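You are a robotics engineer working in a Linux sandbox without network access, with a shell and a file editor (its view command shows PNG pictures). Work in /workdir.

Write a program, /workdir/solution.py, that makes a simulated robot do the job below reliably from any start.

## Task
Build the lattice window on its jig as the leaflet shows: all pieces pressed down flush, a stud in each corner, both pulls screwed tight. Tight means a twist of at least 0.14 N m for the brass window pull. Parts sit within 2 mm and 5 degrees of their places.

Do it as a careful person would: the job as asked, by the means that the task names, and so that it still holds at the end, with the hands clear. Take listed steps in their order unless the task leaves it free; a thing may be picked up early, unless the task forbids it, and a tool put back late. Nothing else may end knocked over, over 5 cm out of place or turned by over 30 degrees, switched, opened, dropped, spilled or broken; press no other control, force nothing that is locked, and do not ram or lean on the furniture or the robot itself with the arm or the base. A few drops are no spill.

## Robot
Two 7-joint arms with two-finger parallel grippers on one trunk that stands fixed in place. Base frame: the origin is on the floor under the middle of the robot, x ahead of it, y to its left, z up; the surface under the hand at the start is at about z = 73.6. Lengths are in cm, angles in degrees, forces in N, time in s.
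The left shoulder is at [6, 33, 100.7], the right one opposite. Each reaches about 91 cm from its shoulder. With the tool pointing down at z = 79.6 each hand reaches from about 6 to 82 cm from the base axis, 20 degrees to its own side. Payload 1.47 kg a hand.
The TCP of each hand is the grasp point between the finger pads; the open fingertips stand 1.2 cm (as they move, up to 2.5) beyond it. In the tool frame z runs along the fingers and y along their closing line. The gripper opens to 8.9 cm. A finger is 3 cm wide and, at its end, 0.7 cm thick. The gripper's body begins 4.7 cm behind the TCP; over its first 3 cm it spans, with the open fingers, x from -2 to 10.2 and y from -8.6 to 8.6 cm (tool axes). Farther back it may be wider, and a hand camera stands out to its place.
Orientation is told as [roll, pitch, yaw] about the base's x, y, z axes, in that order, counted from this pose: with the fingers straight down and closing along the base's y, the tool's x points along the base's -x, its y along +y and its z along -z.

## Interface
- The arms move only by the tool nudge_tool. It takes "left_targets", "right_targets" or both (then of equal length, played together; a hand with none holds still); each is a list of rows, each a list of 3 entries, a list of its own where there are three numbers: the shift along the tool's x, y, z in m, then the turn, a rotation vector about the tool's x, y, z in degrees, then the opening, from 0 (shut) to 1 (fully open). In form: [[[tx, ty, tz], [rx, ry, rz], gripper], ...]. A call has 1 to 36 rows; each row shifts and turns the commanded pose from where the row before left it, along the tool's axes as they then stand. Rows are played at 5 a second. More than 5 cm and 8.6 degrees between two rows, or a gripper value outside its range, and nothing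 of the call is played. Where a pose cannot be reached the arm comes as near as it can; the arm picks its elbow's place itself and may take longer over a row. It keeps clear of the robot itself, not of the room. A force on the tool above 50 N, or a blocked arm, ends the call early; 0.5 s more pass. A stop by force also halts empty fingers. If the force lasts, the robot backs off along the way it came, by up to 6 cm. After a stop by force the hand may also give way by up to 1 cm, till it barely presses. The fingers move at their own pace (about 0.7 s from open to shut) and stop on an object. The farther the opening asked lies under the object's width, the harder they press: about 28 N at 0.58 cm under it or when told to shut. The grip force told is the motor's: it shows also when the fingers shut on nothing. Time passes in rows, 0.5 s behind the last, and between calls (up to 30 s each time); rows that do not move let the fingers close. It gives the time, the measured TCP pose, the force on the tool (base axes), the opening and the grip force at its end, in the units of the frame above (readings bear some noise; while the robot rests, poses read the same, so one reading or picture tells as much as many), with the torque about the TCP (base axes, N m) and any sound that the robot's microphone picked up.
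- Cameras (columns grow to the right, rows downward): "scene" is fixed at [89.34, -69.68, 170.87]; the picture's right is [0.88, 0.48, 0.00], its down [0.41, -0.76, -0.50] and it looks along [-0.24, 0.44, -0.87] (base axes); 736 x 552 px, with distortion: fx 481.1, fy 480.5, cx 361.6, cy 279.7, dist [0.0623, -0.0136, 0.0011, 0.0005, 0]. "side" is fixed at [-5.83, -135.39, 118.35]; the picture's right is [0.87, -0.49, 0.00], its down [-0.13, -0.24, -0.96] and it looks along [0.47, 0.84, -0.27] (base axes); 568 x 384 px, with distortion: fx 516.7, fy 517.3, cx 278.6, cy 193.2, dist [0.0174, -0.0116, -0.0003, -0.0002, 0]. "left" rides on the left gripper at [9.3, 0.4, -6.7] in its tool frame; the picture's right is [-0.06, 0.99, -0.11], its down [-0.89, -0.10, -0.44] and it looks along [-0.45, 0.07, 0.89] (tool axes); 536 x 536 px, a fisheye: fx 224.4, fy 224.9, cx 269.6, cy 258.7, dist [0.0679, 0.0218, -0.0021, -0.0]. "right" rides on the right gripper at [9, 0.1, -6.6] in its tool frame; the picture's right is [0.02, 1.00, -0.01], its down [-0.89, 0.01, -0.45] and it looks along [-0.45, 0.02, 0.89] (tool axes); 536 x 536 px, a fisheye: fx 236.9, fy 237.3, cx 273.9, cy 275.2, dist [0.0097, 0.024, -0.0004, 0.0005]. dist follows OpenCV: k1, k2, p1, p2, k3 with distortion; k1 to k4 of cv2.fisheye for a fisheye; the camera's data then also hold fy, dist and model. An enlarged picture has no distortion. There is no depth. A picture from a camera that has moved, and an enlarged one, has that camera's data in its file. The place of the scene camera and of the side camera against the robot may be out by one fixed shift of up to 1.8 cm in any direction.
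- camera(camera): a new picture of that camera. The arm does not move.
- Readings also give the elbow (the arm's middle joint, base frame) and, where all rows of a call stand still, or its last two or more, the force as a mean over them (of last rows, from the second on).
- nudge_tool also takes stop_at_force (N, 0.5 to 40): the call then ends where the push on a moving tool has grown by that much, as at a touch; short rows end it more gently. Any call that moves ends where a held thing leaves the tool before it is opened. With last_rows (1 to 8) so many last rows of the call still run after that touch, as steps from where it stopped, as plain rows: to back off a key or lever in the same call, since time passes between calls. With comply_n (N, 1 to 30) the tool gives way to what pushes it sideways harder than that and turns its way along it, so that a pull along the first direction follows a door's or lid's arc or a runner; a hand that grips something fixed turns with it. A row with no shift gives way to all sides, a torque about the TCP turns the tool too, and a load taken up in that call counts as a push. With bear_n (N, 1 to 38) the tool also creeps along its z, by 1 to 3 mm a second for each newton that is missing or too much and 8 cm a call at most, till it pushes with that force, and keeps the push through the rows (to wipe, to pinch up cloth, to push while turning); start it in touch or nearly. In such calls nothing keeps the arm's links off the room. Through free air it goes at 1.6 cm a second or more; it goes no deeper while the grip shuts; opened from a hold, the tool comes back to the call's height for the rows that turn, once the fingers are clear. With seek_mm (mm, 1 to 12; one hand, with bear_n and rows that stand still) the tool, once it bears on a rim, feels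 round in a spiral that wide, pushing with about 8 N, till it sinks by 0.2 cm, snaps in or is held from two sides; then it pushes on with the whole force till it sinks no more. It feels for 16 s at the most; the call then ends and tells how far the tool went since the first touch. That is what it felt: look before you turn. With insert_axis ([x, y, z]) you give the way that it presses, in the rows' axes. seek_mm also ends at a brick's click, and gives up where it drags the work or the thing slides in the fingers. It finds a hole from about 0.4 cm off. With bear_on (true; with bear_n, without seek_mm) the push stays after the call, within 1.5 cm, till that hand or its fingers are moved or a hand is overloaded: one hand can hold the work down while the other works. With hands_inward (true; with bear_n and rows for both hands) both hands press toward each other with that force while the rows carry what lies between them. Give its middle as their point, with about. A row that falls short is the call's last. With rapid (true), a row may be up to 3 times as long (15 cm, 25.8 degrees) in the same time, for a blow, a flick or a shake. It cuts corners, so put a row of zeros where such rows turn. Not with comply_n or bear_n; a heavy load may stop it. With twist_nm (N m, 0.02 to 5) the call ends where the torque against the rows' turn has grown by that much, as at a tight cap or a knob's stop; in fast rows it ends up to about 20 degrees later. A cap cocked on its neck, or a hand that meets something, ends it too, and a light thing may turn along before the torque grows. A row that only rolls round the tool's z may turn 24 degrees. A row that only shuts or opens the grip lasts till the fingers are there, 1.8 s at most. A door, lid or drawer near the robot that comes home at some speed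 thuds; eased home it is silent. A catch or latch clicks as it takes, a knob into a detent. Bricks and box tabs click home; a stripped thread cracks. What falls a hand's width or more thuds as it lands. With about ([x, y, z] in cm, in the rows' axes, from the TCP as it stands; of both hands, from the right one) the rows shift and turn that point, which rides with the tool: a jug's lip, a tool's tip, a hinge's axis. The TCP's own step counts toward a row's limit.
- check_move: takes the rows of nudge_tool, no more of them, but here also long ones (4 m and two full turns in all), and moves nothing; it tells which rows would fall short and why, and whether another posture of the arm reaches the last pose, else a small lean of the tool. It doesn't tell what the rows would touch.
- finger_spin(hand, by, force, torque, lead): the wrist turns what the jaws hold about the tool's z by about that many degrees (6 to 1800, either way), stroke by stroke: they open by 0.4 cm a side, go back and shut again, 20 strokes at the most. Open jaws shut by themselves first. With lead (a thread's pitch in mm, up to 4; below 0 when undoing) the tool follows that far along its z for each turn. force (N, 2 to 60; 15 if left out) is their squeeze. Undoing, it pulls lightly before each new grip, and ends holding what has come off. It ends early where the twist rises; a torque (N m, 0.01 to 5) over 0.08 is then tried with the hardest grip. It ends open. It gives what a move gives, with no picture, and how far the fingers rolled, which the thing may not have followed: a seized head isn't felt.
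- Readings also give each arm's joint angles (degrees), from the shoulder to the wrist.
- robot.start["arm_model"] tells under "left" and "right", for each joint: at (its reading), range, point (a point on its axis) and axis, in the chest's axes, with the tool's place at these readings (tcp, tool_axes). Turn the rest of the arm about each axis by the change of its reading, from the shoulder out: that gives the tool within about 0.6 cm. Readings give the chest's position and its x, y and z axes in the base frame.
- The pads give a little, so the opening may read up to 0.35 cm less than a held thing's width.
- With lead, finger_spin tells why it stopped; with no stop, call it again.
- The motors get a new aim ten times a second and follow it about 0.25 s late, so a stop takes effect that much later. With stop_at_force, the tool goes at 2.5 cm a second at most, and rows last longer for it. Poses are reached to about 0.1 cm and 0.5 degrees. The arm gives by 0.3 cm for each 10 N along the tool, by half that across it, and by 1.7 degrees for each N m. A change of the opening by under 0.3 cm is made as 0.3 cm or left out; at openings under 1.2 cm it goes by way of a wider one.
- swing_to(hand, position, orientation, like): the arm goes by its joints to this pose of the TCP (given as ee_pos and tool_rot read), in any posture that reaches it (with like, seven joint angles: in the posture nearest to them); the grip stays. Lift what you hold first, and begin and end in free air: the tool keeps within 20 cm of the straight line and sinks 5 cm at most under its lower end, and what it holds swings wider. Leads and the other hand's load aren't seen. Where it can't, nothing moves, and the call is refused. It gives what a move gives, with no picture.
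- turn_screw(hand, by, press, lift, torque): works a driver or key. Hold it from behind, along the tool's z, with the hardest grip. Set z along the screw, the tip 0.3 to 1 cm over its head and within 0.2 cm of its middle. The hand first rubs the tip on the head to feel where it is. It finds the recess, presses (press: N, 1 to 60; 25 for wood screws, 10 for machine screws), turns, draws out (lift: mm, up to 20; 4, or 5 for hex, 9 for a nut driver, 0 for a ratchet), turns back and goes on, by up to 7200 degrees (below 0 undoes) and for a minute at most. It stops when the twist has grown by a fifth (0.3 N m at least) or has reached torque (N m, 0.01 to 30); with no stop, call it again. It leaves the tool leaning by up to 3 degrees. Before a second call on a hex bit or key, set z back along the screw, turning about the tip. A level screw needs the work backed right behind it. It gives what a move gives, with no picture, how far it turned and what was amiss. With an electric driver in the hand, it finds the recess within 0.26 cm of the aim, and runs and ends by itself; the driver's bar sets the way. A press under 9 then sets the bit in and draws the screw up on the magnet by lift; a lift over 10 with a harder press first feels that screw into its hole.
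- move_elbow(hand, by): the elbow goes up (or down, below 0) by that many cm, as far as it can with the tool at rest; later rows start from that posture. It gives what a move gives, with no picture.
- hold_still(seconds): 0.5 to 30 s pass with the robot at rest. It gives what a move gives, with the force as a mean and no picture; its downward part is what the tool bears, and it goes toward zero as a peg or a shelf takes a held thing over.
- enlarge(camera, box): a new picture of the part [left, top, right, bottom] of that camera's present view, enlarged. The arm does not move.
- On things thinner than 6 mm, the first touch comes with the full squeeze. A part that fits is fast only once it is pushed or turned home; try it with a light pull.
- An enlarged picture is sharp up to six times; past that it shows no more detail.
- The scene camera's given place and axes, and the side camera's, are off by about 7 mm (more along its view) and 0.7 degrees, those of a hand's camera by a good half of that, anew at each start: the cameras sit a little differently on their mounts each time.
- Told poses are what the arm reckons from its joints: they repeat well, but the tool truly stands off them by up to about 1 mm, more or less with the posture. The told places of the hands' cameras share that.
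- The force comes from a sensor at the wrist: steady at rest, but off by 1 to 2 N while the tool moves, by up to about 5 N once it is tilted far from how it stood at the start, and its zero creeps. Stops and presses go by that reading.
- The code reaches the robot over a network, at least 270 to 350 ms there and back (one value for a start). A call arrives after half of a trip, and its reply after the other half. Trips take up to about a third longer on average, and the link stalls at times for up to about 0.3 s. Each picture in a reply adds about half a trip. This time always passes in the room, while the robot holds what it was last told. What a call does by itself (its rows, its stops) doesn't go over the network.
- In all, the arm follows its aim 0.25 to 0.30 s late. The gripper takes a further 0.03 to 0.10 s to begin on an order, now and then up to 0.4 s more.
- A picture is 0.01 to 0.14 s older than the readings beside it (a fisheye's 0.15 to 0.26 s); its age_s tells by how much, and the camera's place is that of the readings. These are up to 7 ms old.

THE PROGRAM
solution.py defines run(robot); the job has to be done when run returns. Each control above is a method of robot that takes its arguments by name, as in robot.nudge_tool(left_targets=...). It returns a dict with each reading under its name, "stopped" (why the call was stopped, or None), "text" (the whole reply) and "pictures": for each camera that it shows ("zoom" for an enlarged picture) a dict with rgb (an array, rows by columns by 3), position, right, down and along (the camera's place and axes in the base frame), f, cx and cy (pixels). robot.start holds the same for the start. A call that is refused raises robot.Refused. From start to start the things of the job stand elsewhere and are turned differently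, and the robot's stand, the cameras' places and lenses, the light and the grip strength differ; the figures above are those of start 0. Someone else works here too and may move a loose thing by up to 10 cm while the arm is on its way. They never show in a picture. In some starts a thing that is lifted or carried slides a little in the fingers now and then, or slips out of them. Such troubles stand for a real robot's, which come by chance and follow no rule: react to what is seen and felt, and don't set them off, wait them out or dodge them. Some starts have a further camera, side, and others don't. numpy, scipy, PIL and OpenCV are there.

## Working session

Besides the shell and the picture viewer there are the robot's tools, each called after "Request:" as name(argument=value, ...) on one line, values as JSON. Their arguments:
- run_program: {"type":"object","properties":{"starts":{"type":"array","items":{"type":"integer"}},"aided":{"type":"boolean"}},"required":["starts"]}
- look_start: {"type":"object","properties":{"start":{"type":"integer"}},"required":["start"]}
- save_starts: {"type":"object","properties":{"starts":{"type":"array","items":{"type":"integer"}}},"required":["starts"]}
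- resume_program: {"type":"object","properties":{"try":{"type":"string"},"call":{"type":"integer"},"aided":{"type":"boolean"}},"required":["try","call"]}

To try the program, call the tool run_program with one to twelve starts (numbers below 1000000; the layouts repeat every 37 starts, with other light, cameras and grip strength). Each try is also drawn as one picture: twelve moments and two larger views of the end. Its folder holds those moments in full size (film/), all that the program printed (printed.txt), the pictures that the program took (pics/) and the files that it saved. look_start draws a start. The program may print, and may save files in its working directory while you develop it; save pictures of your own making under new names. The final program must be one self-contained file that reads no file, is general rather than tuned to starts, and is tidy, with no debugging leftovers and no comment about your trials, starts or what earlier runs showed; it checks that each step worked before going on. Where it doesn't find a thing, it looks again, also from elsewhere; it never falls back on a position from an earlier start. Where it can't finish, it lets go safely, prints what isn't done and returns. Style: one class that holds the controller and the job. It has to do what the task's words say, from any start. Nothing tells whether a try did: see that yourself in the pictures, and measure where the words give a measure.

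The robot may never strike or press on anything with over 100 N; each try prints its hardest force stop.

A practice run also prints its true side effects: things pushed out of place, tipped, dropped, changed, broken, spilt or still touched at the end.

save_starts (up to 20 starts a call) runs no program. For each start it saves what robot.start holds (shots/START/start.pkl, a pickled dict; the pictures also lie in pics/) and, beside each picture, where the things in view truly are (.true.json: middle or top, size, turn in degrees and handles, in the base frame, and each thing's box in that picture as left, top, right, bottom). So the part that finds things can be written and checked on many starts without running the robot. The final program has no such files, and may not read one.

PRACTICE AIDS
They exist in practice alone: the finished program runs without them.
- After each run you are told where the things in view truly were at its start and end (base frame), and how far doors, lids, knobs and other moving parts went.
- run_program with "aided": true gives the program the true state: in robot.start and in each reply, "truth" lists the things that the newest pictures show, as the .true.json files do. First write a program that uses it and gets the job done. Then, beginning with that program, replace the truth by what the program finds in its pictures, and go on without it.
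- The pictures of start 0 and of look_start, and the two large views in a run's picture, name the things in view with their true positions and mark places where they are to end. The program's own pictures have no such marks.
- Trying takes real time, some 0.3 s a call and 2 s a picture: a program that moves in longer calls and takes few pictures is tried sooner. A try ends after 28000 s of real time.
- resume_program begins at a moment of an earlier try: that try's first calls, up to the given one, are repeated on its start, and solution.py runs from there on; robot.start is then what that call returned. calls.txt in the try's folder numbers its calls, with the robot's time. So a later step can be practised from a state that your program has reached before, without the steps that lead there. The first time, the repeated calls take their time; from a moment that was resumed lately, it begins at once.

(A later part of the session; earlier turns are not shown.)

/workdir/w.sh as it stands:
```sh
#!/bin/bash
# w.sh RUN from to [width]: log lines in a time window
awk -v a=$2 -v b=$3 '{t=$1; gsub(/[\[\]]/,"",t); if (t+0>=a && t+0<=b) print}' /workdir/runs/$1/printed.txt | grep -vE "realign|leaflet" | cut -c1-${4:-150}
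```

```bash
cd /workdir && cat src/f_control.py
```

```text
# ---------------------------------------------------------------- the robot and its job

class WindowBuilder:
    """Drives the two arms and builds the window."""

    def __init__(self, robot):
        self.robot = robot
        self.reading = robot.start
        self.aim = {hand: self.tool(hand) for hand in HANDS}
        self.opening = {hand: FULL_OPENING for hand in HANDS}
        self.lens = {hand: make_view(robot.camera(camera=hand)["pictures"][hand]) for hand in HANDS}
        self.mount = {hand: inverse(self.tool(hand)) @ self.lens[hand].told for hand in HANDS}
        self.mount_error = {hand: np.eye(4) for hand in HANDS}
        self.table = 73.6
        self.jig = None
        self.jig_for = {}
        self.leaflet = None
        self.things = []
        self.forgotten = []
        self.active = None
        self.setbacks = 0
        self.chance = np.random.default_rng(0)

    # ------------------------------------------------------------ moving

    def tool(self, hand):
        """The measured pose of a hand's tool."""
        pose = shift(*self.reading[hand + "_ee_pos"])
        angles = self.reading[hand + "_tool_rot"]
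        pose[:3, :3] = Rotation.from_euler("xyz", angles, degrees=True).as_matrix()
        return pose @ DOWN

    def force(self, hand):
        return np.array(self.reading[hand + "_contact_force"])

    def shoulder(self, hand):
        joint = self.robot.start["arm_model"][hand]["point"][0]
        return np.add(self.robot.start["chest position"], joint)

    def bearing(self, hand, pose):
        """The direction from the shoulder to the wrist."""
        return heading(apply(pose, [0, 0, -24.7]) - self.shoulder(hand))

    def rows(self, hand, poses):
        steps = [inverse(a) @ b for a, b in zip([self.aim[hand]] + poses, poses)]
        opening = float(np.clip(self.opening[hand] / FULL_OPENING, 0, 1))
        return [[(step[:3, 3] / 100).tolist(), turn_of(step).tolist(), opening] for step in steps]

    def play(self, hand, poses, **options):
        """Moves through poses, one a row. Gives why the robot stopped early, or None."""
        for first in range(0, len(poses), 36):
            start, part = self.aim[hand], poses[first:first + 36]
            targets = {hand + "_targets": self.rows(hand, part)}
            self.reading = self.robot.nudge_tool(**targets, **options)
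            self.aim[hand], stopped = part[-1], self.reading["stopped"]
            log("  SOUND", self.reading["sound"]) if self.reading.get("sound") else None
            if "bear_n" in options:
                self.aim[hand] = self.tool(hand)
            elif stopped:
                self.aim[hand] = self.nearest_on_path(hand, [start] + part)
            elif norm(self.force(hand)) < 8 and not self.arrived(hand):
                self.aim[hand], stopped = self.tool(hand), "the pose is out of reach"
            if stopped:
                log("  STOP", stopped[:90], self.tool(hand)[:3, 3] - self.table * Z, (part[-1] - self.tool(hand))[:3, 3]) if "asked" not in stopped and "seek_mm" not in options else None
                return stopped
        return None

    def nearest_on_path(self, hand, poses):
        """Where the aim lies after a stop: on the rows' line, as far as the tool got."""
        tool = self.tool(hand)
        path = [poses[0]] + [pose for a, b in zip(poses, poses[1:]) for pose in blend(a, b, 20)]
        gaps = [norm((pose - tool)[:3] * [5, 5, 5, 1]) for pose in path]
        return path[int(np.argmin(gaps))] if min(gaps) < 0.4 else tool

    def line(self, hand, goal, step=2.0, rest=0, **options):
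        """A straight move, so many cm a row, then so many rows at rest."""
        change = inverse(self.aim[hand]) @ goal
        count = max(norm(change[:3, 3]) / step, norm(turn_of(change)) / min(8, 4 * step), 1)
        poses = blend(self.aim[hand], goal, int(np.ceil(count)))
        return self.play(hand, poses + [goal] * rest, **options)

    def arc(self, hand, start, goal, step):
        """Poses from start to goal that turn the wrist the way its last joint allows."""
        leans = [turn_between(-Z, pose[:3, 2]) for pose in (start, goal)]
        yaws = [heading(-(turn(-lean) @ pose)[:3, 0]) for lean, pose in zip(leans, (start, goal))]
        twists = [HANDS[hand] * self.reading[hand + "_joint angles"][6], 0]
        for index, pose in enumerate((start, goal)):
            near = self.bearing(hand, pose) + 180 + twists[index]
            yaws[index] = near + wrap(yaws[index] - near)
        ends = [np.r_[pose[:3, 3], lean, yaw] for pose, lean, yaw in zip((start, goal), leans, yaws)]
        change = ends[1] - ends[0]
        count = max(norm(change[:3]) / step, (norm(change[3:6]) + abs(change[6])) / 8, 1)
        return [shift(*at[:3]) @ turn(at[3:6]) @ turn(at[6] * Z) @ DOWN
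                for at in np.linspace(*ends, int(np.ceil(count)) + 1)[1:]]

    def headroom(self, pose, points):
        """How far points of a tool stay from the leaflet, the side wall and the table's far edge."""
        points, gaps = apply(pose, points), np.full(3, np.inf)
        if self.leaflet is not None:
            x, y, z = apply(inverse(self.leaflet), points).T
            gaps[0] = np.maximum(0.53 * z - 0.85 * x, np.maximum(np.abs(y) - 22.5, z - 29)).min()
        if self.jig is not None:
            gaps[1] = TABLE_END + 7 - apply(inverse(self.jig), points)[:, 1].max()
            gaps[2] = self.jig[0, 3] + 36 - points[:, 0].max()
        return np.minimum(gaps, 3)

    def lift_elbow(self, hand):
        """Brings an elbow that has drifted sideways back up, so that it can't swing out to the wall."""
        for _ in range(3):
            if abs(self.reading[hand + "_joint angles"][2]) > 40:
                before = self.reading[hand + "_joint angles"] # log
                with contextlib.suppress(self.robot.Refused):
                    self.reading = self.robot.move_elbow(hand=hand, by=30)
                log("  elbow", hand, before, "->", self.reading[hand + "_joint angles"], self.reading["stopped"] or "")

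    def travel(self, hand, goal, clearance=9.0, step=3.5, load=()):
        """Rises over the table, draws back as far as the leaflet demands, crosses over and sinks."""
        self.lift_elbow(hand)
        ends = self.aim[hand], goal
        over = [raised(pose, max(0, self.table + clearance - pose[2, 3])) for pose in ends]
        points = np.vstack([hand_points(FULL_OPENING), *load])
        enough = np.minimum(*[self.headroom(pose, points) for pose in over]) - 0.3
        for limit in max(pose[0, 3] for pose in ends) - np.arange(0, 25, 3):
            back = [shift(min(0, max(limit, 42) - pose[0, 3]), 0, 0) @ pose for pose in over]
            crossing = (spaced(over[0], back[0], step) + self.arc(hand, *back, step)
                        + spaced(back[1], over[1], step))
            if all((self.headroom(pose, points) > enough).all() for pose in crossing):
                break
        log("  DETOUR", limit - max(pose[0, 3] for pose in ends), enough, np.min([self.headroom(pose, points) for pose in crossing], 0)) if limit < max(pose[0, 3] for pose in ends) else None
        path = spaced(ends[0], over[0], 2) + crossing + spaced(over[1], goal, 2)
        return self.play(hand, path + [goal] * 2) or self.realign(hand)

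    def realign(self, hand):
        """In free air, moves the tool back onto its aim if stops have let the two drift apart."""
        if self.arrived(hand, 0.25):
            return None
        log("  realign", (self.tool(hand) - self.aim[hand])[:3, 3])
        near = self.arrived(hand, 3, 7)
        goal, self.aim[hand] = self.aim[hand], self.tool(hand)
        return self.play(hand, [goal] * 3) if near else "the arm is held back"

    def arrived(self, hand, distance=1.0, angle=4.0):
        error = inverse(self.aim[hand]) @ self.tool(hand)
        return norm(error[:3, 3]) < distance and norm(turn_of(error)) < angle

    def settle(self, hand, goal):
        """Comes down onto a pose by a clear step, since the arm ignores very small ones."""
        for _ in range(3):
            stopped = self.line(hand, raised(goal, 0.35), 1.0) or self.play(hand, [goal] * 3)
            if stopped:
                return stopped
            if self.arrived(hand, 0.075, 0.45):
                break
            self.aim[hand] = blend(goal, self.tool(hand), 5)[3]
        return None

    def grip(self, hand, opening):
        """Moves the fingers and gives the opening that they reach."""
        self.opening[hand] = opening
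        self.play(hand, [self.aim[hand]] * 2)
        return self.reading[hand + "_width"]

    def swing(self, hand, goal):
        """Goes by the joints, into the posture with the elbow up."""
        angles = Rotation.from_matrix((goal @ DOWN)[:3, :3]).as_euler("xyz", degrees=True)
        like = [-HANDS[hand] * self.bearing(hand, goal), 0, 0, 110, 0, 70, 0]
        try:
            self.reading = self.robot.swing_to(hand=hand, position=goal[:3, 3].tolist(),
                                               orientation=angles.tolist(), like=like)
        except self.robot.Refused:
            log("swing refused")
            return self.travel(hand, goal)
        self.aim[hand] = self.tool(hand)
        return self.reading["stopped"]

    def park(self, hand):
        """Takes a hand out of the way, high in front of its own shoulder."""
        home = tool_pose(PARKING * [1, HANDS[hand], 1], 180)
        self.travel(hand, home, clearance=16, step=4.5)
        joints = self.reading[hand + "_joint angles"]
        if max(abs(joints[2]), abs(joints[4])) > 30:
            self.swing(hand, home)

    def use(self, hand):
        """One hand works at a time, the other one waits parked; an arm that has wound up is unwound."""
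        if self.active not in (None, hand):
            self.park(self.active)
        if abs(self.reading[hand + "_joint angles"][0]) > 130 and self.opening[hand] > 0:
            log("  UNWIND", hand, self.reading[hand + "_joint angles"])
            self.park(hand)
        self.active = hand
        self.place_jig(self.jig_for.get(hand, self.jig))

    def place_jig(self, jig):
        self.jig = jig
        for thing in self.built():
            thing.pose = jig @ thing.place

    # ------------------------------------------------------------ looking

    def look(self, hand, at=None, half=160):
        """A view from a hand's camera: all of it, or enlarged around a point.

        An enlargement that comes out coarse is taken again, farther from the fisheye's rim.
        """
        lens = self.lens[hand]
        size = lens.clear.shape[0]
        if at is None:
            view = make_view(self.robot.camera(camera=hand)["pictures"][hand])
            rows, columns = np.indices(view.clear.shape)
            view.clear = np.hypot(columns - view.lens["cx"], rows - view.lens["cy"]) < 0.485 * size
        else:
            pixel = project(lens, at, self.tool(hand) @ self.mount[hand] @ self.mount_error[hand])
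            for inset in (half, half + 60):
                u, v = np.clip(pixel, inset, size - inset).astype(int).tolist()
                reply = self.robot.enlarge(camera=hand, box=[u - half, v - half, u + half, v + half])
                view = make_view(reply["pictures"]["zoom"])
                if view.lens["f"] > 0.8 * lens.lens["f"]:
                    break
                log("  coarse") if len(_V) < 9 else None
        view.tool = view.told @ inverse(self.mount[hand])
        view.pose = view.told @ self.mount_error[hand]
        fingers = silhouette(view, hand_solids(self.reading[hand + "_width"]), view.tool)
        view.clear &= ~grown(fingers, int(2 + 0.012 * view.lens["f"]))
        keep(self, view)
        return view

    def look_down(self, hand, x, y, height=29.0, half=160, at=None):
        """A view from straight above a point, or from as near to that as the arm reaches."""
        def cramped(pose):
            return self.stretch(hand, pose) < 19 or apply(pose, -7 * Z)[0] < 27

        self.use(hand)
        self.opening[hand] = FULL_OPENING
        at = [x + 5, y, self.table] if at is None else at
        goals = [tool_pose([x, y, self.table + height], 180, pitch) @ shift(-9, 0, 6.6)
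                 for pitch in (25, 12, 0)]
        goal = next((goal for goal in goals if not cramped(goal)), goals[-1])
        goal[1, 3] -= 3 - self.headroom(goal, hand_points(FULL_OPENING))[1]
        for _ in range(50):
            if self.stretch(hand, goal) > 61 or self.headroom(goal, hand_points(FULL_OPENING)).min() < 2.5:
                goal[:2, 3] += 0.02 * (self.shoulder(hand) - goal[:3, 3])[:2]
        while cramped(goal):
            goal[0, 3] += 1
        self.travel(hand, goal, step=4.5)
        return self.look(hand, None if half is None else at, half)

    def stretch(self, hand, pose):
        """The distance from the shoulder to the wrist joint; the arm spans 64.7 at most."""
        x, y, z = apply(inverse(pose), self.shoulder(hand))
        return np.hypot(np.hypot(x, y) - 7.6, z + 24.7)

    def locate_jig(self):
        """Finds the jig, and calibrates each hand's camera on it."""
        for hand, x, y in (("right", 62, -5), ("left", 62, 20), ("right", 62, -30), ("left", 50, 0)):
            view = self.look_down(hand, x, y, 31, None)
            jig, share = find_jig(view, self.table + BOARD)
            log("jig", jig[:3, 3], heading(jig[:3, 0]), share)
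            if share > 0.6:
                self.jig = shift(*jig[:3, 3]) @ turn(heading(jig[:3, 0]) * Z)
                self.table = self.jig[2, 3] - BOARD
                if all(self.calibrate_hand(side) for side in HANDS):
                    return True
        return False

    def calibrate_hand(self, hand):
        """Views the guides from three sides and feels for the height of the board."""
        x, y, z = self.jig[:3, 3]
        x = min(x, 67)
        views = [self.look_down(hand, x, y, 26, None)]
        for twist in (-80, 80):
            spot = [x - 4, y + 4 * HANDS[hand], z + 13]
            yaw = self.bearing(hand, tool_pose(spot, 0)) + 180 + twist
            self.travel(hand, tool_pose(spot, yaw))
            views.append(self.look(hand))
        self.jig, _, share = calibrate(views, self.jig, 1.0)
        height = self.touch_board(hand, views) if share > 0.6 else None
        if height is None:
            return False
        self.jig[2, 3], self.table = height, height - BOARD
        self.jig, self.mount_error[hand], share = calibrate(views, self.jig, 0.01)
        log("calibrated", hand, self.jig[:3, 3], heading(self.jig[:3, 0]), self.mount_error[hand][:3, 3], turn_of(self.mount_error[hand]), share)
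        self.jig_for[hand] = self.jig
        return share > 0.6

    def touch_board(self, hand, views):
        """The height of an empty spot on the jig; a touch that comes early is repeated elsewhere."""
        grid = apply(self.jig, plan_grid((-12, 12), (-10, 10), 0, 0.25))
        taken, seen = agreement(views, [view.masks["warm"] for view in views], grid + 1.5 * Z)
        empty, heights = (taken < 0.2) & (seen > 0), []
        distance = norm(grid[..., :2] - self.shoulder(hand)[:2], axis=2)
        self.opening[hand] = 1.2
        for _ in range(3):
            room = np.minimum(ndimage.distance_transform_edt(np.pad(empty, 1))[1:-1, 1:-1] * 0.25, 6)
            worth = room - 0.05 * distance - 10 * (distance > 70)
            spot = grid[np.unravel_index(worth.argmax(), worth.shape)]
            self.travel(hand, tool_pose(spot + 6 * Z, 180))
            if self.line(hand, tool_pose(spot + 0.5 * Z, 180), 0.2, stop_at_force=3):
                heights.append(self.tool(hand)[2, 3] - tip_depth(1.2))
            log("touch", self.jig[2, 3], heights)
            self.line(hand, raised(self.aim[hand], 7))
            if heights and heights[-1] < spot[2] + 0.2:
                break
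            empty &= norm(grid - spot, axis=2) > 2
        return min(heights, default=None)

    def survey_views(self, stray):
        """Overlapping views from above of the whole table, from spots that stray by so much."""
        x, y = self.jig[:2, 3] + self.chance.uniform(-stray, stray, 2)
        spots = {"left": [(4, 5), (-17, 8), (-17, 32), (4, 24), (2, 44)],
                 "right": [(4, -12), (-17, -12), (-17, -36), (4, -30), (0, -50)]}
        return [self.look_down(hand, x + dx, y + dy)
                for hand in sorted(HANDS, key=lambda hand: hand != self.active)
                for dx, dy in spots[hand]]

    def survey(self):
        """Finds every loose thing anew, with a second look from other spots if one is missing."""
        for stray in (min(2 * self.setbacks, 5), 6):
            self.search(self.survey_views(stray))
            if not any(self.missing(shape) for shape in (RACK, *PIECES, STUD, PULL)):
                return

    def search(self, views):
        """Finds the loose things in views of the whole table, also those that left the window."""
        x, y = self.jig[:2, 3]
        area = (min(x - 30, 34), x + 38), (y - 78, y + TABLE_END)
        leaflet = find_leaflet(views, self.jig)
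        if leaflet is not None:
            self.leaflet = leaflet
            for view in views:
                view.clear &= ~silhouette(view, LEAFLET, leaflet)
        before = [thing for thing in self.things if thing.place is None]
        self.things = [thing for thing in self.built() if still_there(views, thing, self.others(thing))]
        self.search_wood(views, area, 0, 0.58)
        self.search_seats(views)
        for enough, height in itertools.product((0.88, 0.65), (0.4, 1.7, 3)):
            self.search_wood(views, area, height, enough)
        self.search_wood(views, area, 0, max(0.55 - 0.05 * self.setbacks, 0.35))
        for thing in self.loose(*PIECES) if self.setbacks else ():
            if not any(other.shape is thing.shape and unmoved(thing, other) for other in before):
                self.inspect_piece(thing)
        for shape in (PULL, STUD):
            guesses = turned_guesses(views, shape, self.things, *area, self.table)
            self.confirm(shape, guesses, [thing for thing in before if thing.shape is shape])
        log("survey missing", [(s.name, self.missing(s)) for s in [RACK] + [s for s, _ in STEPS] if self.missing(s)], "views", views[0].index)

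    def search_wood(self, views, area, height, enough):
        """Adds missing wooden things that lie level on the table, or anyhow at a height over it."""
        wanted = [shape for shape in (RACK, *PIECES) for _ in range(self.missing(shape))]
        found = find_wooden(views, wanted, self.things, *area, self.table + height, height == 0, enough)
        self.things += [thing for thing in found if not self.inside_jig(thing.shape, thing.pose)]

    def search_seats(self, views):
        """Adds missing pieces that have fallen into a free place, if they press down flush there."""
        for shape in PIECES:
            for place in self.free(shape):
                thing = Record(shape=shape, pose=self.jig @ place, place=place)
                fill = fill_of(nearest(views, thing.pose, 4), shape, thing.pose, self.things)
                if self.missing(shape) and fill > 0.88:
                    log("LODGED", shape.name, place[:2, 3], fill)
                    self.things.append(thing)
                    if not self.press_piece(thing):
                        self.forget(thing)

    def nearer_hand(self, point):
        return min(HANDS, key=lambda hand: norm(point - self.shoulder(hand)) - 5 * (hand == self.active))

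    def inspect_piece(self, thing):
        """Finds which way up a piece lies that has moved, from above and from both sides."""
        shape, middle, along = thing.shape, apply(thing.pose, HEIGHT / 2 * Z), thing.pose[:3, 0]
        hand, others = self.nearer_hand(middle), self.others(thing)
        views = [self.look_down(hand, *(middle + side * np.cross(Z, along))[:2], 20, 150, middle)
                 for side in (-15, 0, 15)]
        flat = shift(*middle[:2], self.table) @ turn(heading(along) * Z)
        level = [fit_wooden(views, shape, rolled(shape, flat, quarters), others) for quarters in range(4)]
        askew = [fit_wooden(views, shape, shift(*middle) @ turn(angle * along) @ shift(*-middle) @ thing.pose,
                            others, level=False) for angle in range(0, 360, 45)]
        fits = level + [(pose, score - 0.12) for pose, score in askew]
        thing.pose, _ = max(fits, key=lambda fit: fit[1] - self.inside_jig(shape, fit[0]))
        log("inspect piece", shape.name, middle, np.array([f[1] for f in level + askew]), "->", quarters_of(thing.pose), thing.pose[2, :3], "view", views[0].index)

    def confirm(self, shape, guesses, before):
        """Keeps the studs or pulls that are seen where they were, and looks closely for the rest.

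        If one stays missing, the likeliest of the doubtful sightings outside the lattice is tried.
        """
        for thing in before:
            if any(score > 0.3 and norm((head - head_of(thing)) * [1, 1, 0.2]) < 0.6
                   for score, head in guesses):
                self.things.append(thing)
        earlier = before + [thing for thing in self.forgotten if thing.shape is shape][-2:]
        guesses = sorted(guesses + [(0.4, head_of(thing)) for thing in earlier], key=lambda guess: -guess[0])
        likeliest, best = None, 0.67 - 0.03 * self.setbacks
        for _, head in guesses[:self.missing(shape) + 2 * len(earlier) + 2 + 2 * self.setbacks]:
            thing = Record(shape=shape, pose=axis_pose(shape, head, Z), place=None)
            score = self.inspect(thing) if self.missing(shape) and self.plausible(thing, 2.5) else 0
            expected = any(norm(head_of(thing) - head_of(other)) < 0.4 for other in before)
            if score > (FAINT if expected else PLAIN):
                self.things.append(thing)
            elif score > best and (self.free(SHORT_FRAME) or not self.on_jig(thing)):
                likeliest, best = thing, score
        if likeliest and self.missing(shape) and self.plausible(likeliest, 0.8):
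            log("DOUBTFUL", shape.name, head_of(likeliest), best)
            self.things.append(likeliest)

    def plausible(self, thing, leeway):
        """Whether a stud or pull rests on something, and is not one that is already known."""
        points = corners_of(thing.shape, thing.pose)
        resting = min(points[:, 2].min() - self.table, gap_to(self.obstacles(thing), points)) < leeway
        return resting and all(norm((head_of(other) - head_of(thing))[:2]) > 0.7 * thing.shape.width
                               for other in self.others(thing) if other.shape is thing.shape)

    def inspect(self, thing):
        """Finds just how a stud or pull lies, from three close views; scores how plainly it is there."""
        shape, head = thing.shape, head_of(thing)
        hand, spots = self.nearer_hand(head), ((-8, -8), (4, 0), (-8, 8))
        if self.chance.uniform() < min(0.25 * self.setbacks, 0.5):
            spots = (3, -10), (-10, 0), (3, 10)
        views = [self.look_down(hand, *head[:2] + spot, 18.5, 60, head) for spot in spots]
        thing.pose, score = fit_turned(views, shape, head, self.others(thing), self.table)
        log("inspect", shape.name, head_of(thing) - self.table * Z, thing.pose[:3, 2], score, "views", views[0].index, "ALT" * (spots[0][0] > 0))
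        floor = RACK.height - shape.pin if self.in_rack(thing) else BOARD * self.on_jig(thing)
        sunk = self.table + floor - corners_of(shape, thing.pose)[:, 2].min()
        if abs(sunk) < 0.25:
            thing.pose = raised(thing.pose, sunk)
        return score if self.plausible(thing, 0.8) else 0.0
```

```bash
cd /workdir && cat src/h_small.py src/i_job.py
```

```text
    # ------------------------------------------------------------ the studs and pulls

    def turned_grasps(self, thing):
        """The ways in which either hand can take a stud or pull by its head, as it lies."""
        shape, obstacles, grasps = thing.shape, self.obstacles(thing), []
        for spin, pitch in itertools.product(range(0, 360, 15), range(-180, 180, 5)):
            frame = thing.pose @ tool_pose(shape.head * Z, spin, pitch)
            lean = angle_between(frame[:3, 2], -Z)
            if lean > 63 or abs(frame[2, 1]) > 0.25:
                continue
            strains = {hand: self.strain(hand, frame @ shift(0, 0, -2)) for hand in HANDS}
            for side, depth in shape.grips if min(strains.values()) < np.inf else ():
                hold = tool_pose(shape.head * Z, 0, pitch) @ shift(-side, 0, depth - 2.5)
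                pose = thing.pose @ turn(spin * Z) @ hold
                opening, play = self.best_opening(pose, shape.width + 0.1, obstacles)
                cost = 0.03 * lean + 6 * abs(frame[2, 1]) + self.head_cost(side, depth, play)
                grasps += [Record(hand=hand, reach=turn(spin * Z) @ hold, hold=hold, width=shape.width,
                                  opening=opening, cost=cost + strain + self.swing_cost(hand, pose))
                           for hand, strain in strains.items() if play > 0.04 and strain < np.inf]
        best = {}
        for grasp in sorted(grasps, key=lambda grasp: grasp.cost):
            best.setdefault((grasp.hand, grasp.hold.tobytes()), grasp)
        return list(best.values())

    def swing_cost(self, hand, pose):
        """A small cost for turning the camera away from pointing outwards."""
        return 0.004 * abs(heading(-apply(inverse(pose), self.shoulder(hand))))

    def askew_grasps(self, thing):
        """Grasps at any angle to a lying stud or pull, good only for laying it down elsewhere."""
        obstacles, grasps = self.obstacles(thing), []
        points = corners_of(thing.shape, thing.pose)
        for yaw, pitch, (side, depth) in itertools.product(range(0, 360, 10), (0, 20), thing.shape.grips):
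            pose = tool_pose(head_of(thing), yaw, pitch) @ shift(-side, 0, depth - 2.5)
            x, y, z = apply(inverse(pose), points).T
            between = y[(np.abs(x) < 1.7) & (z < 2.6)]
            pose, width = pose @ shift(0, (between.max() + between.min()) / 2, 0), np.ptp(between)
            opening, play = self.best_opening(pose, round(width, 1), obstacles)
            hold = inverse(thing.pose) @ pose
            cost = 0.03 * pitch + width + self.head_cost(side, depth, play)
            grasps += [Record(hand=hand, reach=hold, hold=hold, width=width, opening=opening,
                              cost=cost + self.strain(hand, pose) + self.swing_cost(hand, pose))
                       for hand in HANDS if play > 0.04]
        return sorted(grasps, key=lambda grasp: grasp.cost)

    def head_cost(self, side, depth, play):
        """A cost for taking a head near the edge of the pads, or with little room."""
        return 0.8 * abs(side) + 3 * max(0, 0.6 - depth) + 40 * max(0, 0.45 - play) ** 2 + self.whim()

    def turned_plan(self, thing, grasps, targets):
        """The best grasp and target for a stud or pull; the fingers may stop it short of a seat."""
        obstacles, best = self.obstacles(thing), Record(cost=np.inf)
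        seats = [(target, target.pose @ turn(spin * Z)) for target in targets for spin in target.spins]
        for grasp, (target, seat) in itertools.product(grasps, seats):
            if grasp.cost + target.cost >= best.cost:
                continue
            pose = seat @ grasp.hold
            short = max(0, target.surface + 0.17 - apply(pose, 2.5 * Z)[2] + 1.5 * abs(pose[2, 0]))
            pose, lean = raised(pose, short), np.degrees(np.arccos(np.clip(-pose[2, 2], -1, 1)))
            if short > target.leeway or lean > 63:
                continue
            cost = (grasp.cost + target.cost + 0.03 * lean + 2 * short
                    + self.strain(grasp.hand, pose) + self.swing_cost(grasp.hand, pose))
            if cost < best.cost:
                opening, play = self.best_opening(raised(pose, 0.2), round(grasp.width, 1) + 0.1, obstacles)
                cost += 40 * max(0, 0.35 - play) ** 2 + self.whim()
                if cost < best.cost and play > 0.2:
                    best = Record(cost=cost, grasp=grasp, target=target, seat=raised(seat, short),
                                  short=short, opening=opening)
        return best

    def window_holes(self, shape):
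        return [hole(shape, self.jig @ place, 0, place) for place in self.free(shape)]

    def rack_mouths(self):
        return [apply(rack.pose, top) for rack in self.loose(RACK) for top in RACK_HOLES]

    def in_rack(self, thing):
        return any(norm(apply(thing.pose, thing.shape.pin * Z) - top) < 0.7 for top in self.rack_mouths())

    def rack_holes(self, thing):
        """The rack's empty holes; none for a thing that is in one already."""
        heads = [head_of(other) for other in self.others(thing) if other.shape.turned]
        return [hole(thing.shape, shift(*top - thing.shape.pin * Z), 5 + 0.04 * abs(top[1]))
                for top in self.rack_mouths()
                if not self.in_rack(thing) and all(norm(head - top - Z) > 2.3 for head in heads)]

    def beds(self, thing):
        """Free spots to lay a stud or pull on its side, such that a leaning hand can take it up."""
        shape, obstacles, spots = thing.shape, self.obstacles(thing), []
        leaning = tool_pose(shape.head * Z, 0, -35) @ shift(0.9, 0, -2.4)
        for x, y in itertools.product(range(-9, 4, 3), range(-42, 43, 3)):
            spot = apply(self.jig, [x, y, 0 if abs(y) < 17 else -BOARD])
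            if gap_to(obstacles, spot + lathe((0, 0.3), (1.5, 0.3), (3, 0.3))) > 0.25:
                for yaw in range(0, 360, 30):
                    pose = axis_pose(shape, spot + 1.3 * Z, turn(yaw * Z)[:3, 0]) @ leaning
                    cost = min(self.strain(hand, pose) + 3 * self.swing_cost(hand, pose) for hand in HANDS)
                    if cost < 4 and gap_to(obstacles, apply(pose, hand_points(4.0))) > 0.5:
                        spots.append((cost + 0.04 * abs(y) + self.whim(), yaw, *spot))
        beds = []
        for (cost, yaw, *spot), tilt in itertools.product(sorted(spots)[:40], (90, 106)):
            pose = turn(yaw * Z) @ turn(tilt * Y) @ shift(0, 0, -shape.head)
            pose = shift(*spot) @ raised(pose, -corners_of(shape, pose)[:, 2].min())
            beds.append(Record(pose=pose, place=None, surface=spot[2], leeway=0.55, spins=(0, 180),
                               cost=12 + cost + 0.02 * tilt, mouth=None))
        return beds

    def next_move(self, thing, goals):
        """A move into one of the goals, else to the rack, else onto its side for a better grasp."""
        grasps = self.turned_grasps(thing)
        plan = self.turned_plan(thing, grasps, goals + self.rack_holes(thing))
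        if plan.cost > 16:
            grasps += self.askew_grasps(thing) if abs(thing.pose[2, 2]) < 0.95 else []
            plan = min(plan, self.turned_plan(thing, grasps, self.beds(thing)), key=lambda plan: plan.cost)
        return plan

    def skirt(self, hand, goal):
        """Carries a small part round the window, whose cells it could not be fetched out of."""
        start, end = apply(inverse(self.jig), [self.aim[hand][:3, 3], goal[:3, 3]])[:, :2]
        corners = [np.array([-14.5, side * 18.5]) for side in (1, -1)]
        beside = np.array([end[0], np.sign(end[1]) * 18.5])
        routes = [[*way, *last] for count in range(3) for way in itertools.permutations(corners, count)
                  for last in ([], [beside])]

        def length(route):
            legs = list(zip([start] + route, route + [end]))
            crossed = sum((np.abs(np.linspace(a, b, 40)) < [9, 12.5]).all(1).any() for a, b in legs)
            return sum(norm(b - a) + 1 for a, b in legs) + 100 * crossed

        for point in min(routes, key=length):
            via = shift(*self.jig[:3, :2] @ (point - end)) @ goal
            via[2, 3] = self.table + 9
            if self.stretch(hand, via) < 64:
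                self.travel(hand, via, step=3.0)

    def set_turned(self, thing, plan):
        """Carries a held stud or pull to its target and lets go; puts it back if it won't go in."""
        hand, hold, shape, target = plan.grasp.hand, plan.grasp.hold, thing.shape, plan.target
        seat, depth = plan.seat, shape.pin - plan.short
        if target.place is not None:
            seat = shift(*(self.jig @ target.place - target.pose)[:3, 3]) @ seat
            self.skirt(hand, seat @ hold)
        if self.travel(hand, raised(seat @ hold, depth + 2.2), step=3.0) or not self.holds(plan.grasp):
            return False
        if target.mouth is not None:
            mouth = apply(seat, depth * Z)
            view = self.look(hand, mouth + 1.5 * Z, 80)
            hidden = grown(silhouette(view, shape.solids, view.tool @ inverse(hold)), 4)
            seat = shift(*find_hole(view, mouth, hidden)) @ seat
            if target.place is not None:
                hold = raised(hold, self.touch_beside(hand, raised(seat @ hold, depth)))
                hold = fit_held_turned(view, shape, hold)
        goal = seat @ hold
        self.settle(hand, raised(goal, depth + 0.5))
        if not self.holds(plan.grasp):
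            return False
        threaded = shape is PULL and target.place is not None
        if not (threaded and self.dip(hand, raised(goal, depth - 0.16))):
            self.line(hand, goal, 0.2, rest=1, stop_at_force=4)
            log("  lowered", (self.tool(hand) - goal)[:3, 3], "of", depth, self.reading[hand + "_contact_force"])
            if target.mouth is not None and self.seek(hand, goal, min(0.55, depth - 0.2)) > depth - 0.2:
                self.put_back(hand, thing.pose @ plan.grasp.reach, plan.grasp.opening)
                return False
        held, plan.strayed = self.holds(plan.grasp), norm((self.tool(hand) - goal)[:2, 3]) > 0.45
        self.release(hand, plan.opening)
        thing.pose = raised(seat, -plan.short)
        return held

    def touch_beside(self, hand, pose):
        """Sets the tip of a held part on the wood beside its hole; gives how much too early it touches."""
        pose = pose @ shift(0, 0.8, 0)
        self.line(hand, raised(pose, 1.0), 0.5, rest=2)
        touched = self.line(hand, raised(pose, -0.6), 0.12, stop_at_force=3)
        early = (self.tool(hand) - pose)[2, 3] if touched else 0.0
        log("  beside", early, bool(touched), self.force(hand))
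        self.line(hand, raised(self.aim[hand], 0.8), 0.4)
        return early

    def dip(self, hand, pose):
        """Dips the tip of a held pull into its hole; tells whether it met nothing.

        It is best dropped from there: its thread catches with a jerk, which
        a firm grip would pass on to the window.
        """
        idle = self.force(hand)
        stopped = self.line(hand, pose, 0.17, rest=3, stop_at_force=4)
        log("  DIP", (self.tool(hand) - pose)[:3, 3], self.force(hand) - idle, bool(stopped))
        return not stopped and norm(self.force(hand) - idle) < 1.3

    def put_back(self, hand, pose, opening):
        """Sets what a hand holds down where it came from."""
        log("PUT BACK")
        self.skirt(hand, pose)
        self.travel(hand, raised(pose, 2.5))
        self.line(hand, pose, 0.2, stop_at_force=4)
        self.release(hand, opening)

    def move_turned(self, thing, plan):
        """Carries out a move of a stud or pull; tells whether it worked."""
        log("move", thing.shape.name, plan.cost, "from", head_of(thing), thing.pose[:3, 2], "to", plan.seat[:3, 3], plan.seat[:3, 2], plan.short, plan.opening)
        moved = self.take(thing, plan.grasp) and self.set_turned(thing, plan)
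        if moved and plan.target.place is not None and not plan.strayed:
            return self.fasten(thing, plan.target.place)
        return moved and self.inspect(thing) > FAINT or self.forget(thing)

    def fasten(self, thing, place):
        """Presses a stud home or screws a pull tight; tells whether it then is at its proper height."""
        thing.place, thing.pose = place, self.jig @ place
        if thing.shape is PULL and not self.screw(thing):
            return self.forget(thing)
        return not abs(self.press(thing, thing.shape.height * Z) + 0.08) > FLUSH or self.forget(thing)

    def add_turned(self, shape):
        """Moves one loose stud or pull on towards a hole in the window.

        A pull that already stands in its hole may have taken the thread, and is not lifted.
        """
        for thing, place in itertools.product(self.loose(shape), self.free(shape)):
            x, y, z = apply(inverse(self.jig @ place), head_of(thing)) - shape.head * Z
            if np.hypot(x, y) < 0.4 and z < (0.65 if shape is PULL else 1.1) and thing.pose[2, 2] > 0.96:
                log("LODGED", shape.name, x, y, z)
                return self.fasten(thing, place)
        moves = [(thing, self.next_move(thing, self.window_holes(shape))) for thing in self.loose(shape)]
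        thing, plan = min(moves, key=lambda move: move[1].cost)
        if plan.cost == np.inf:
            self.drag(thing)
            return self.forget(thing)
        return self.move_turned(thing, plan)

    def clearing_move(self):
        """A move of a stud or pull that stands on the jig or touches a loose piece, if there is one."""
        pieces = [part for thing in self.loose(*PIECES) for part in prisms_of(thing)]
        for thing in self.loose(PULL) + self.loose(STUD) if pieces else ():
            touching = gap_to(np.array(pieces), corners_of(thing.shape, thing.pose)) < 0.2
            if self.on_jig(thing) or touching and abs(thing.pose[2, 2]) > 0.3:
                plan = self.next_move(thing, [])
                if plan.cost < (np.inf if self.on_jig(thing) else 22):
                    return thing, plan
        return None

    # ------------------------------------------------------------ screwing a pull in

    def strokes(self, thing):
        """The hand that screws a pull in, its pose at the start of a stroke and the stroke's angle."""
        options = []
        for hand, pitch, span in itertools.product(HANDS, (0, 10, 18, 26), (180, 90, 45)):
            hold = tool_pose((PULL.head + 0.15) * Z, 0, pitch) @ shift(0, 0, -1.8)
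            for first in range(0, 360, 10):
                poses = [shift(*thing.pose[:3, 3]) @ turn(angle * Z) @ hold
                         for angle in np.linspace(first, first - span, 7)]
                cost = max(self.strain(hand, pose) for pose in poses) + 0.05 * pitch + 60 / span
                options.append((cost + 0.2 * (hand != self.active), hand, poses[0], span))
        return min(options, key=operator.itemgetter(0))[1:]

    def twist(self, hand, point):
        """The torque (N m) on a hand about the upright through a point."""
        lever = (self.tool(hand)[:3, 3] - point) / 100
        return self.reading[hand + "_wrist_torque"][2] + np.cross(lever, self.force(hand))[2]

    def stroke(self, hand, start, axis, angle, span):
        """Turns a gripped pull on from an angle, slowly once it binds; gives the angle reached."""
        twist, idle = 0.0, self.twist(hand, axis)
        if all(abs(self.grip(hand, 0.0) - PULL.width) > 0.5 for _ in range(2)):
            return None
        while twist < TIGHT + 0.05 and angle < span:
            if twist < 0.06:
                angles = np.linspace(angle, span, int(span - angle) // 3 + 2)[1:]
                if not self.play(hand, [spun(start, axis, -at) for at in angles], twist_nm=0.08):
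                    return span
                angle = norm(turn_of(inverse(start) @ self.tool(hand)))
            angle += 2
            self.play(hand, [spun(start, axis, -angle)] * 3)
            twist = self.twist(hand, axis) - idle
        return angle

    def screw(self, thing):
        """Turns a pull in, stroke by stroke; tells whether it is tight.

        The sensor's zero drifts as the wrist turns, so the twist that counts
        is the one that vanishes when the fingers open.
        """
        hand, start, span = self.strokes(thing)
        axis = thing.pose[:3, 3].copy()
        log("screw", hand, angle_between(start[:3, 2], -Z), span)
        self.use(hand)
        self.opening[hand] = 3.7
        if self.travel(hand, raised(start, 2.5)) or self.line(hand, start, 0.4, rest=2, stop_at_force=6):
            return False
        angle = total = twist = 0.0
        while twist < TIGHT and total < 6 * 360:
            angle = self.stroke(hand, start, axis, angle, span)
            if angle is None:
                break
            gripped = self.twist(hand, axis)
            self.grip(hand, 3.7)
            twist = gripped - self.twist(hand, axis)
            log("  stroke", total + angle, twist) if abs(twist) > 0.06 or angle < span else None
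            back = 45 * (angle // 45) * (twist < TIGHT)
            self.play(hand, [spun(start, axis, min(at, back) - angle) for at in np.arange(0, back + 8, 7.5)])
            self.realign(hand)
            angle, total = angle - back, total + back
        self.release(hand, 3.7)
        print(f"A pull was turned up to a twist of {twist:.2f} N m.")
        return twist >= TIGHT

    # ------------------------------------------------------------ the whole job

    def let_go(self):
        """Lowers whatever a hand still holds until it rests on something, and opens."""
        for hand in HANDS:
            if self.opening[hand] == 0 and self.reading[hand + "_width"] > 0.4:
                drop = self.table + 2.5 - self.aim[hand][2, 3]
                self.line(hand, raised(self.aim[hand], drop), 0.4, stop_at_force=4)
                self.release(hand, self.reading[hand + "_width"] + 1.2)

    def advance(self):
        """Makes one move in the first step that isn't done; tells whether it worked."""
        shape = next(shape for shape, _ in STEPS if self.free(shape))
        move = self.clearing_move()
        if move:
            return self.move_turned(*move)
        if not self.loose(shape):
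            return False
        done = self.add_turned(shape) if shape.turned else self.add_piece(shape)
        return done and self.window_whole()

    def window_whole(self):
        """Looks whether every part that has been built in is in its place."""
        view = self.look_down(self.active, self.jig[0, 3] - 4, self.jig[1, 3], 27)
        return all(still_there([view], thing, self.others(thing)) for thing in self.built())

    def build_on(self):
        """Brings the window one part further; after a move that fails it looks at everything again."""
        count, self.setbacks = len(self.built()), 0
        for _ in range(24):
            try:
                done = self.advance()
            except self.robot.Refused as refusal:
                print("A move was refused:", refusal)
                done = False
            if not done:
                self.let_go()
                if self.setbacks == MOST_SETBACKS:
                    break
                self.setbacks += 1
                log("SETBACK", self.setbacks)
                print(f"A move for part {count + 1} failed; looking at everything again.")
                self.survey()
            if len(self.built()) > count:
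                return True
        return False

    def build(self):
        """Goes through the leaflet's steps in their order, as far as they can be done."""
        for hand in HANDS:
            self.park(hand)
        if not self.locate_jig():
            print("The jig was not found.")
            return
        self.survey()
        while any(self.free(shape) for shape, _ in STEPS) and self.build_on():
            pass

    def finish(self):
        """Lets go, takes the hands clear and reports."""
        self.let_go()
        for hand in HANDS:
            self.park(hand)
            self.grip(hand, FULL_OPENING)
        left = [f"{len(self.free(shape))} x {shape.name}" for shape, _ in STEPS if self.free(shape)]
        print("Not built in: " + ", ".join(left) + "." if left else "The window is built.")


def run(robot):
    builder = WindowBuilder(robot)
    try:
        builder.build()
    except robot.Refused as refusal:
        print("A move was refused:", refusal)
    finally:
        builder.finish()
```

```bash
cd /workdir && ./w.sh 061_start132 950 1400 200 | head -90; cat x_go.py; cat mkck.py
```

```text
[953] inspect piece short lattice bar [ 57.05 -24.24  74.51] [0.97 0.5  0.64 0.62 0.98 0.57 0.51 0.43 0.63 0.48 0.62 0.49] -> 0 [ 0. -0.  1.] view 138
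[964] inspect pull [ 60.36 -28.68   1.26] [ 0.02 -1.    0.02] 0.95 views 141 
[964] survey missing [] views 122
[964] plan short frame piece 0.28 [ 0.  13.8  0. ] 0
[964] take short frame piece left [-2.3   0.    0.75] 0 4.0
[984]   closed  2.4 [0.03 0.03 0.01]
[990]   in hand [0.07 0.   0.  ] [-0.   -0.    0.03] 1.0
[990]   jig seen [ 0.08 -0.03  0.05] [-0.05  0.04 -0.04] 0.84
[1000]   lowered left -0.07 [-0.04  0.04] [0.1, -0.9, -0.1] None
[1018] plan short frame piece 12.44 [  0.  -13.8   0. ] 0
[1018] take short frame piece right [-6.9   0.14  0.32] 19 4.6
[1028]   seen [-0.23 -0.47 -0.01] [ 0.   -0.01 -0.18] 0.73 0
[1037]   seen [-0.12  0.03 -0.01] [ 0.   -0.01  0.26] 0.71 0
[1043]   closed  4.61 [-0.01  0.02 -0.01]
[1045] SETBACK 1
[1061]   elbow right [57.3, -5.0, -50.9, 137.0, -16.9, 21.8, 20.1] -> [57.3, -5.0, -50.9, 137.1, -16.9, 21.8, 20.1] 
[1062]   elbow right [57.3, -5.0, -50.9, 137.1, -16.9, 21.8, 20.1] -> [57.3, -5.0, -50.9, 137.1, -16.9, 21.8, 20.1] 
[1063]   elbow right [57.3, -5.0, -50.9, 137.1, -16.9, 21.8, 20.1] -> [57.3, -5.0, -50.9, 137.1, -16.9, 21.8, 20.1] 
[1068]   elbow right [51.1, -19.8, -71.0, 140.2, -22.7, 24.2, -3.6] -> [10.3, -7.9, -28.9, 140.8, 11.2, 22.7, -28.4] 
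[1088]   wood short frame piece [ 56.45 -23.41  73.56] 174.49 [0.33]
[1088]   wood short lattice bar [ 56.52 -22.82  73.57] 174.5 [0.36]
[1088]   wood short lattice bar [ 56.99 -25.27  73.62] 174.43 [0.65]
[1088]   wood short frame piece [ 58.32 -27.14  73.57] 143.23 [0.09]
[1088]   wood short frame piece [ 50.54 -29.4   73.55] 1.33 [0.07]
[1088]   wood short frame piece [ 64.36 -25.24  73.57] 33.8 [0.04]
[1088]   wood short frame piece [ 56.54 -23.44  75.67] 174.37 [0.73 0.66 0.67 0.75 0.81 0.79 0.73 0.73]
[1088]   wood short frame piece [ 56.49 -23.51  76.04] 174.38 [0.66 0.57 0.67 0.73 0.84 0.68 0.38 0.74]
[1088]   wood short frame piece [ 56.39 -24.37  75.  ] 174.61 [0.36 0.3  0.61 0.38 0.29 0.32 0.37 0.54]
[1088]   wood short frame piece [ 56.54 -23.44  75.67] 174.37 [0.73 0.66 0.67 0.75 0.81 0.79 0.73 0.73]
[1109] inspect piece short frame piece [ 56.53 -23.54  74.78] [0.51 0.26 0.77 0.28 0.78 0.65 0.47 0.53 0.49 0.45 0.48 0.57] -> 2 [-0. -0. -1.] view 160
[1119] inspect piece short lattice bar [ 56.99 -25.27  74.52] [0.97 0.56 0.63 0.74 0.98 0.58 0.57 0.44 0.64 0.77 0.71 0.64] -> 0 [ 0. -0.  1.] view 163
[1119] survey missing [] views 150
[1119] plan short frame piece 12.44 [  0.  -13.8   0. ] 0
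[1119] take short frame piece right [-6.9   0.14  0.32] 19 4.1
[1126]   seen [-0.26 -0.45 -0.  ] [ 0.   -0.01 -0.32] 0.8 True
[1132]   seen [-0.14  0.03 -0.01] [ 0.   -0.02  0.38] 0.69 True
[1139]   closed  4.13 [0.16 0.11 0.26]
[1141] SETBACK 2
[1160]   elbow right [31.8, -13.3, -50.3, 142.7, -5.7, 22.3, -14.8] -> [31.8, -13.3, -50.3, 142.7, -5.8, 22.3, -14.7] 
[1161]   elbow right [31.8, -13.3, -50.3, 142.7, -5.8, 22.3, -14.7] -> [31.8, -13.3, -50.3, 142.7, -5.8, 22.3, -14.7] 
[1162]   elbow right [31.8, -13.3, -50.3, 142.7, -5.8, 22.3, -14.7] -> [31.8, -13.3, -50.3, 142.7, -5.8, 22.3, -14.7] 
[1181]   wood short frame piece [ 56.44 -23.67  73.57] 170.13 [0.53]
[1181]   wood short lattice bar [ 56.59 -23.11  73.58] 170.09 [0.37]
[1181]   wood short frame piece [ 57.59 -27.32  73.57] 139.82 [0.11]
[1181]   wood short frame piece [ 65.2  -26.19  73.57] 30.66 [0.05]
[1181]   wood short frame piece [ 56.6  -23.66  75.38] 170.12 [0.7  0.63 0.69 0.7  0.93 0.74 0.57 0.69]
[1188]   elbow left [24.3, -5.6, -42.5, 137.9, 10.6, 22.8, -27.5] -> [24.3, -5.6, -42.5, 137.9, 10.5, 22.8, -27.5] 
[1189]   elbow left [24.3, -5.6, -42.5, 137.9, 10.5, 22.8, -27.5] -> [24.3, -5.6, -42.5, 137.9, 10.5, 22.8, -27.5] 
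[1190]   elbow left [24.3, -5.6, -42.5, 137.9, 10.5, 22.8, -27.5] -> [24.3, -5.6, -42.5, 137.9, 10.5, 22.8, -27.5] 
[1202] inspect piece short frame piece [ 56.59 -23.68  74.48] [0.56 0.23 0.83 0.24 0.83 0.74 0.53 0.51 0.55 0.45 0.53 0.56] -> 2 [ 0. -0. -1.] view 178
[1212] inspect piece short lattice bar [ 57.94 -30.76  74.51] [0.89 0.4  0.6  0.46 0.89 0.48 0.37 0.36 0.6  0.36 0.33 0.42] -> 0 [ 0. -0.  1.] view 181
[1222] inspect piece short lattice bar [ 56.81 -26.06  74.52] [0.94 0.54 0.7  0.63 0.95 0.47 0.54 0.38 0.7  0.67 0.63 0.45] -> 0 [ 0. -0.  1.] view 184
[1222] survey missing [] views 168
[1222] plan short frame piece 13.36 [  0.  -13.8   0. ] 0
[1222] take short frame piece left [2.3  0.14 0.32] 19 4.6
[1233]   seen [ 0.06 -0.53  0.  ] [ 0.   0.  -0.7] 0.7 True
[1242]   seen [-0.02  0.08  0.02] [-0.    0.01  0.63] 0.63 True
[1249]   closed  4.61 [-0.01 -0.01 -0.09]
[1251] SETBACK 3
[1268]   elbow left [77.4, -19.9, -72.2, 138.0, -44.3, 29.4, 37.9] -> [43.0, -8.2, -38.6, 140.3, -18.5, 22.2, 19.5] 
[1273]   elbow left [42.8, -11.7, -63.5, 138.6, -3.5, 23.4, -19.4] -> [19.0, -6.8, -39.3, 138.5, 10.5, 23.7, -29.7] 
[1292]   wood short frame piece [ 56.22 -25.15  73.54] 172.42 [0.45]
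[1292]   wood short lattice bar [ 56.38 -24.5   73.57] 172.39 [0.43]
[1292]   wood short lattice bar [ 56.72 -27.02  73.65] 172.58 [0.68]
[1292]   wood short frame piece [ 59.29 -29.03  73.57] 143.62 [0.08]
[1292]   wood short frame piece [ 56.53 -25.12  75.36] 172.51 [0.68 0.58 0.56 0.67 0.86 0.75 0.55 0.66]
[1292]   wood short frame piece [ 56.46 -24.9   75.92] 172.3 [0.29 0.58 0.38 0.71 0.54 0.76 0.57 0.65]
[1292]   wood short frame piece [ 56.13 -25.89  76.09] 172.36 [0.63 0.58 0.38 0.71 0.55 0.68 0.58 0.64]
[1292]   wood short frame piece [ 56.53 -25.12  75.36] 172.51 [0.68 0.58 0.56 0.67 0.86 0.75 0.55 0.66]
[1312] inspect piece short frame piece [ 56.51 -25.14  74.46] [0.51 0.33 0.79 0.46 0.78 0.68 0.47 0.44 0.5  0.46 0.41 0.5 ] -> 2 [-0. -0. -1.] view 199
[1322] inspect piece short lattice bar [ 57.81 -31.48  74.52] [0.89 0.39 0.6  0.44 0.89 0.48 0.36 0.37 0.6  0.33 0.33 0.44] -> 0 [ 0. -0.  1.] view 202
[1332] inspect piece short lattice bar [ 56.72 -27.02  74.55] [0.98 0.55 0.64 0.71 0.98 0.56 0.57 0.44 0.65 0.69 0.69 0.49] -> 0 [ 0. -0.  1.] view 205
[1342] inspect pull [ 60.15 -30.47   1.23] [ 0.08 -1.   -0.01] 0.97 views 208 ALT
[1342] survey missing [] views 189
[1342] plan short frame piece 13.55 [  0.  -13.8   0. ] 0
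[1342] take short frame piece right [-6.9   0.22  0.08] 21 4.6
[1347]   seen [-0.14 -0.43 -0.01] [ 0.   -0.01 -0.17] 0.76 True
[1354]   seen [-0.09 -0.01  0.  ] [-0.   -0.    0.14] 0.68 True
[1360]   closed  4.61 [0.02 0.03 0.02]
[1362] SETBACK 4
[1399]   wood short frame piece [ 56.38 -26.05  73.55] 167.66 [0.47]
[1399]   wood short lattice bar [ 56.48 -25.41  73.57] 167.66 [0.44]
[1399]   wood short lattice bar [ 56.48 -27.84  73.63] 167.62 [0.69]
[1399]   wood short frame piece [ 59.1  -29.8   73.57] 138.62 [0.07]
[1399]   wood short frame piece [ 56.46 -26.    75.37] 167.7 [0.68 0.57 0.62 0.68 0.91 0.89 0.57 0.72]


def run(robot):
    b = restore(robot)
    b.setbacks = 1
    b.survey()
    for _ in range(1):
        if not b.build_on(): break
    b.finish()
"""mkck.py RUN clock -> ck.pkl from the first logged view after that clock; prints the call to resume at"""
from dev import *
import sys,re
run='/workdir/runs/'+sys.argv[1]; t=float(sys.argv[2])
V=pickle.load(open(run+'/views.pkl','rb')); m=[v for v in V if v['clock']>=t][0]
jf={}
for l in open(run+'/printed.txt'):
    g=re.search(r'calibrated (\w+) \[(.*?)\] (\S+)',l)
    if g: jf[g[1]]=shift(*np.array(g[2].split(),float))@turn(float(g[3])*Z)
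d=dict(jig=m['jig'],table=m['table'],leaflet=m['leaflet'],mount_error=m['err'],jig_for=jf,active=min(jf,key=lambda h:norm(jf[h]-m['jig'])),
       things=[(n,p,inverse(m['jig'])@p if q else None,None) for n,p,q in m['things']])
pickle.dump(d,open('/workdir/ck.pkl','wb'))
print([l.strip() for l in open(run+'/calls.txt') if float(l.split()[1])<=t+0.6][-1], d['active'])
```

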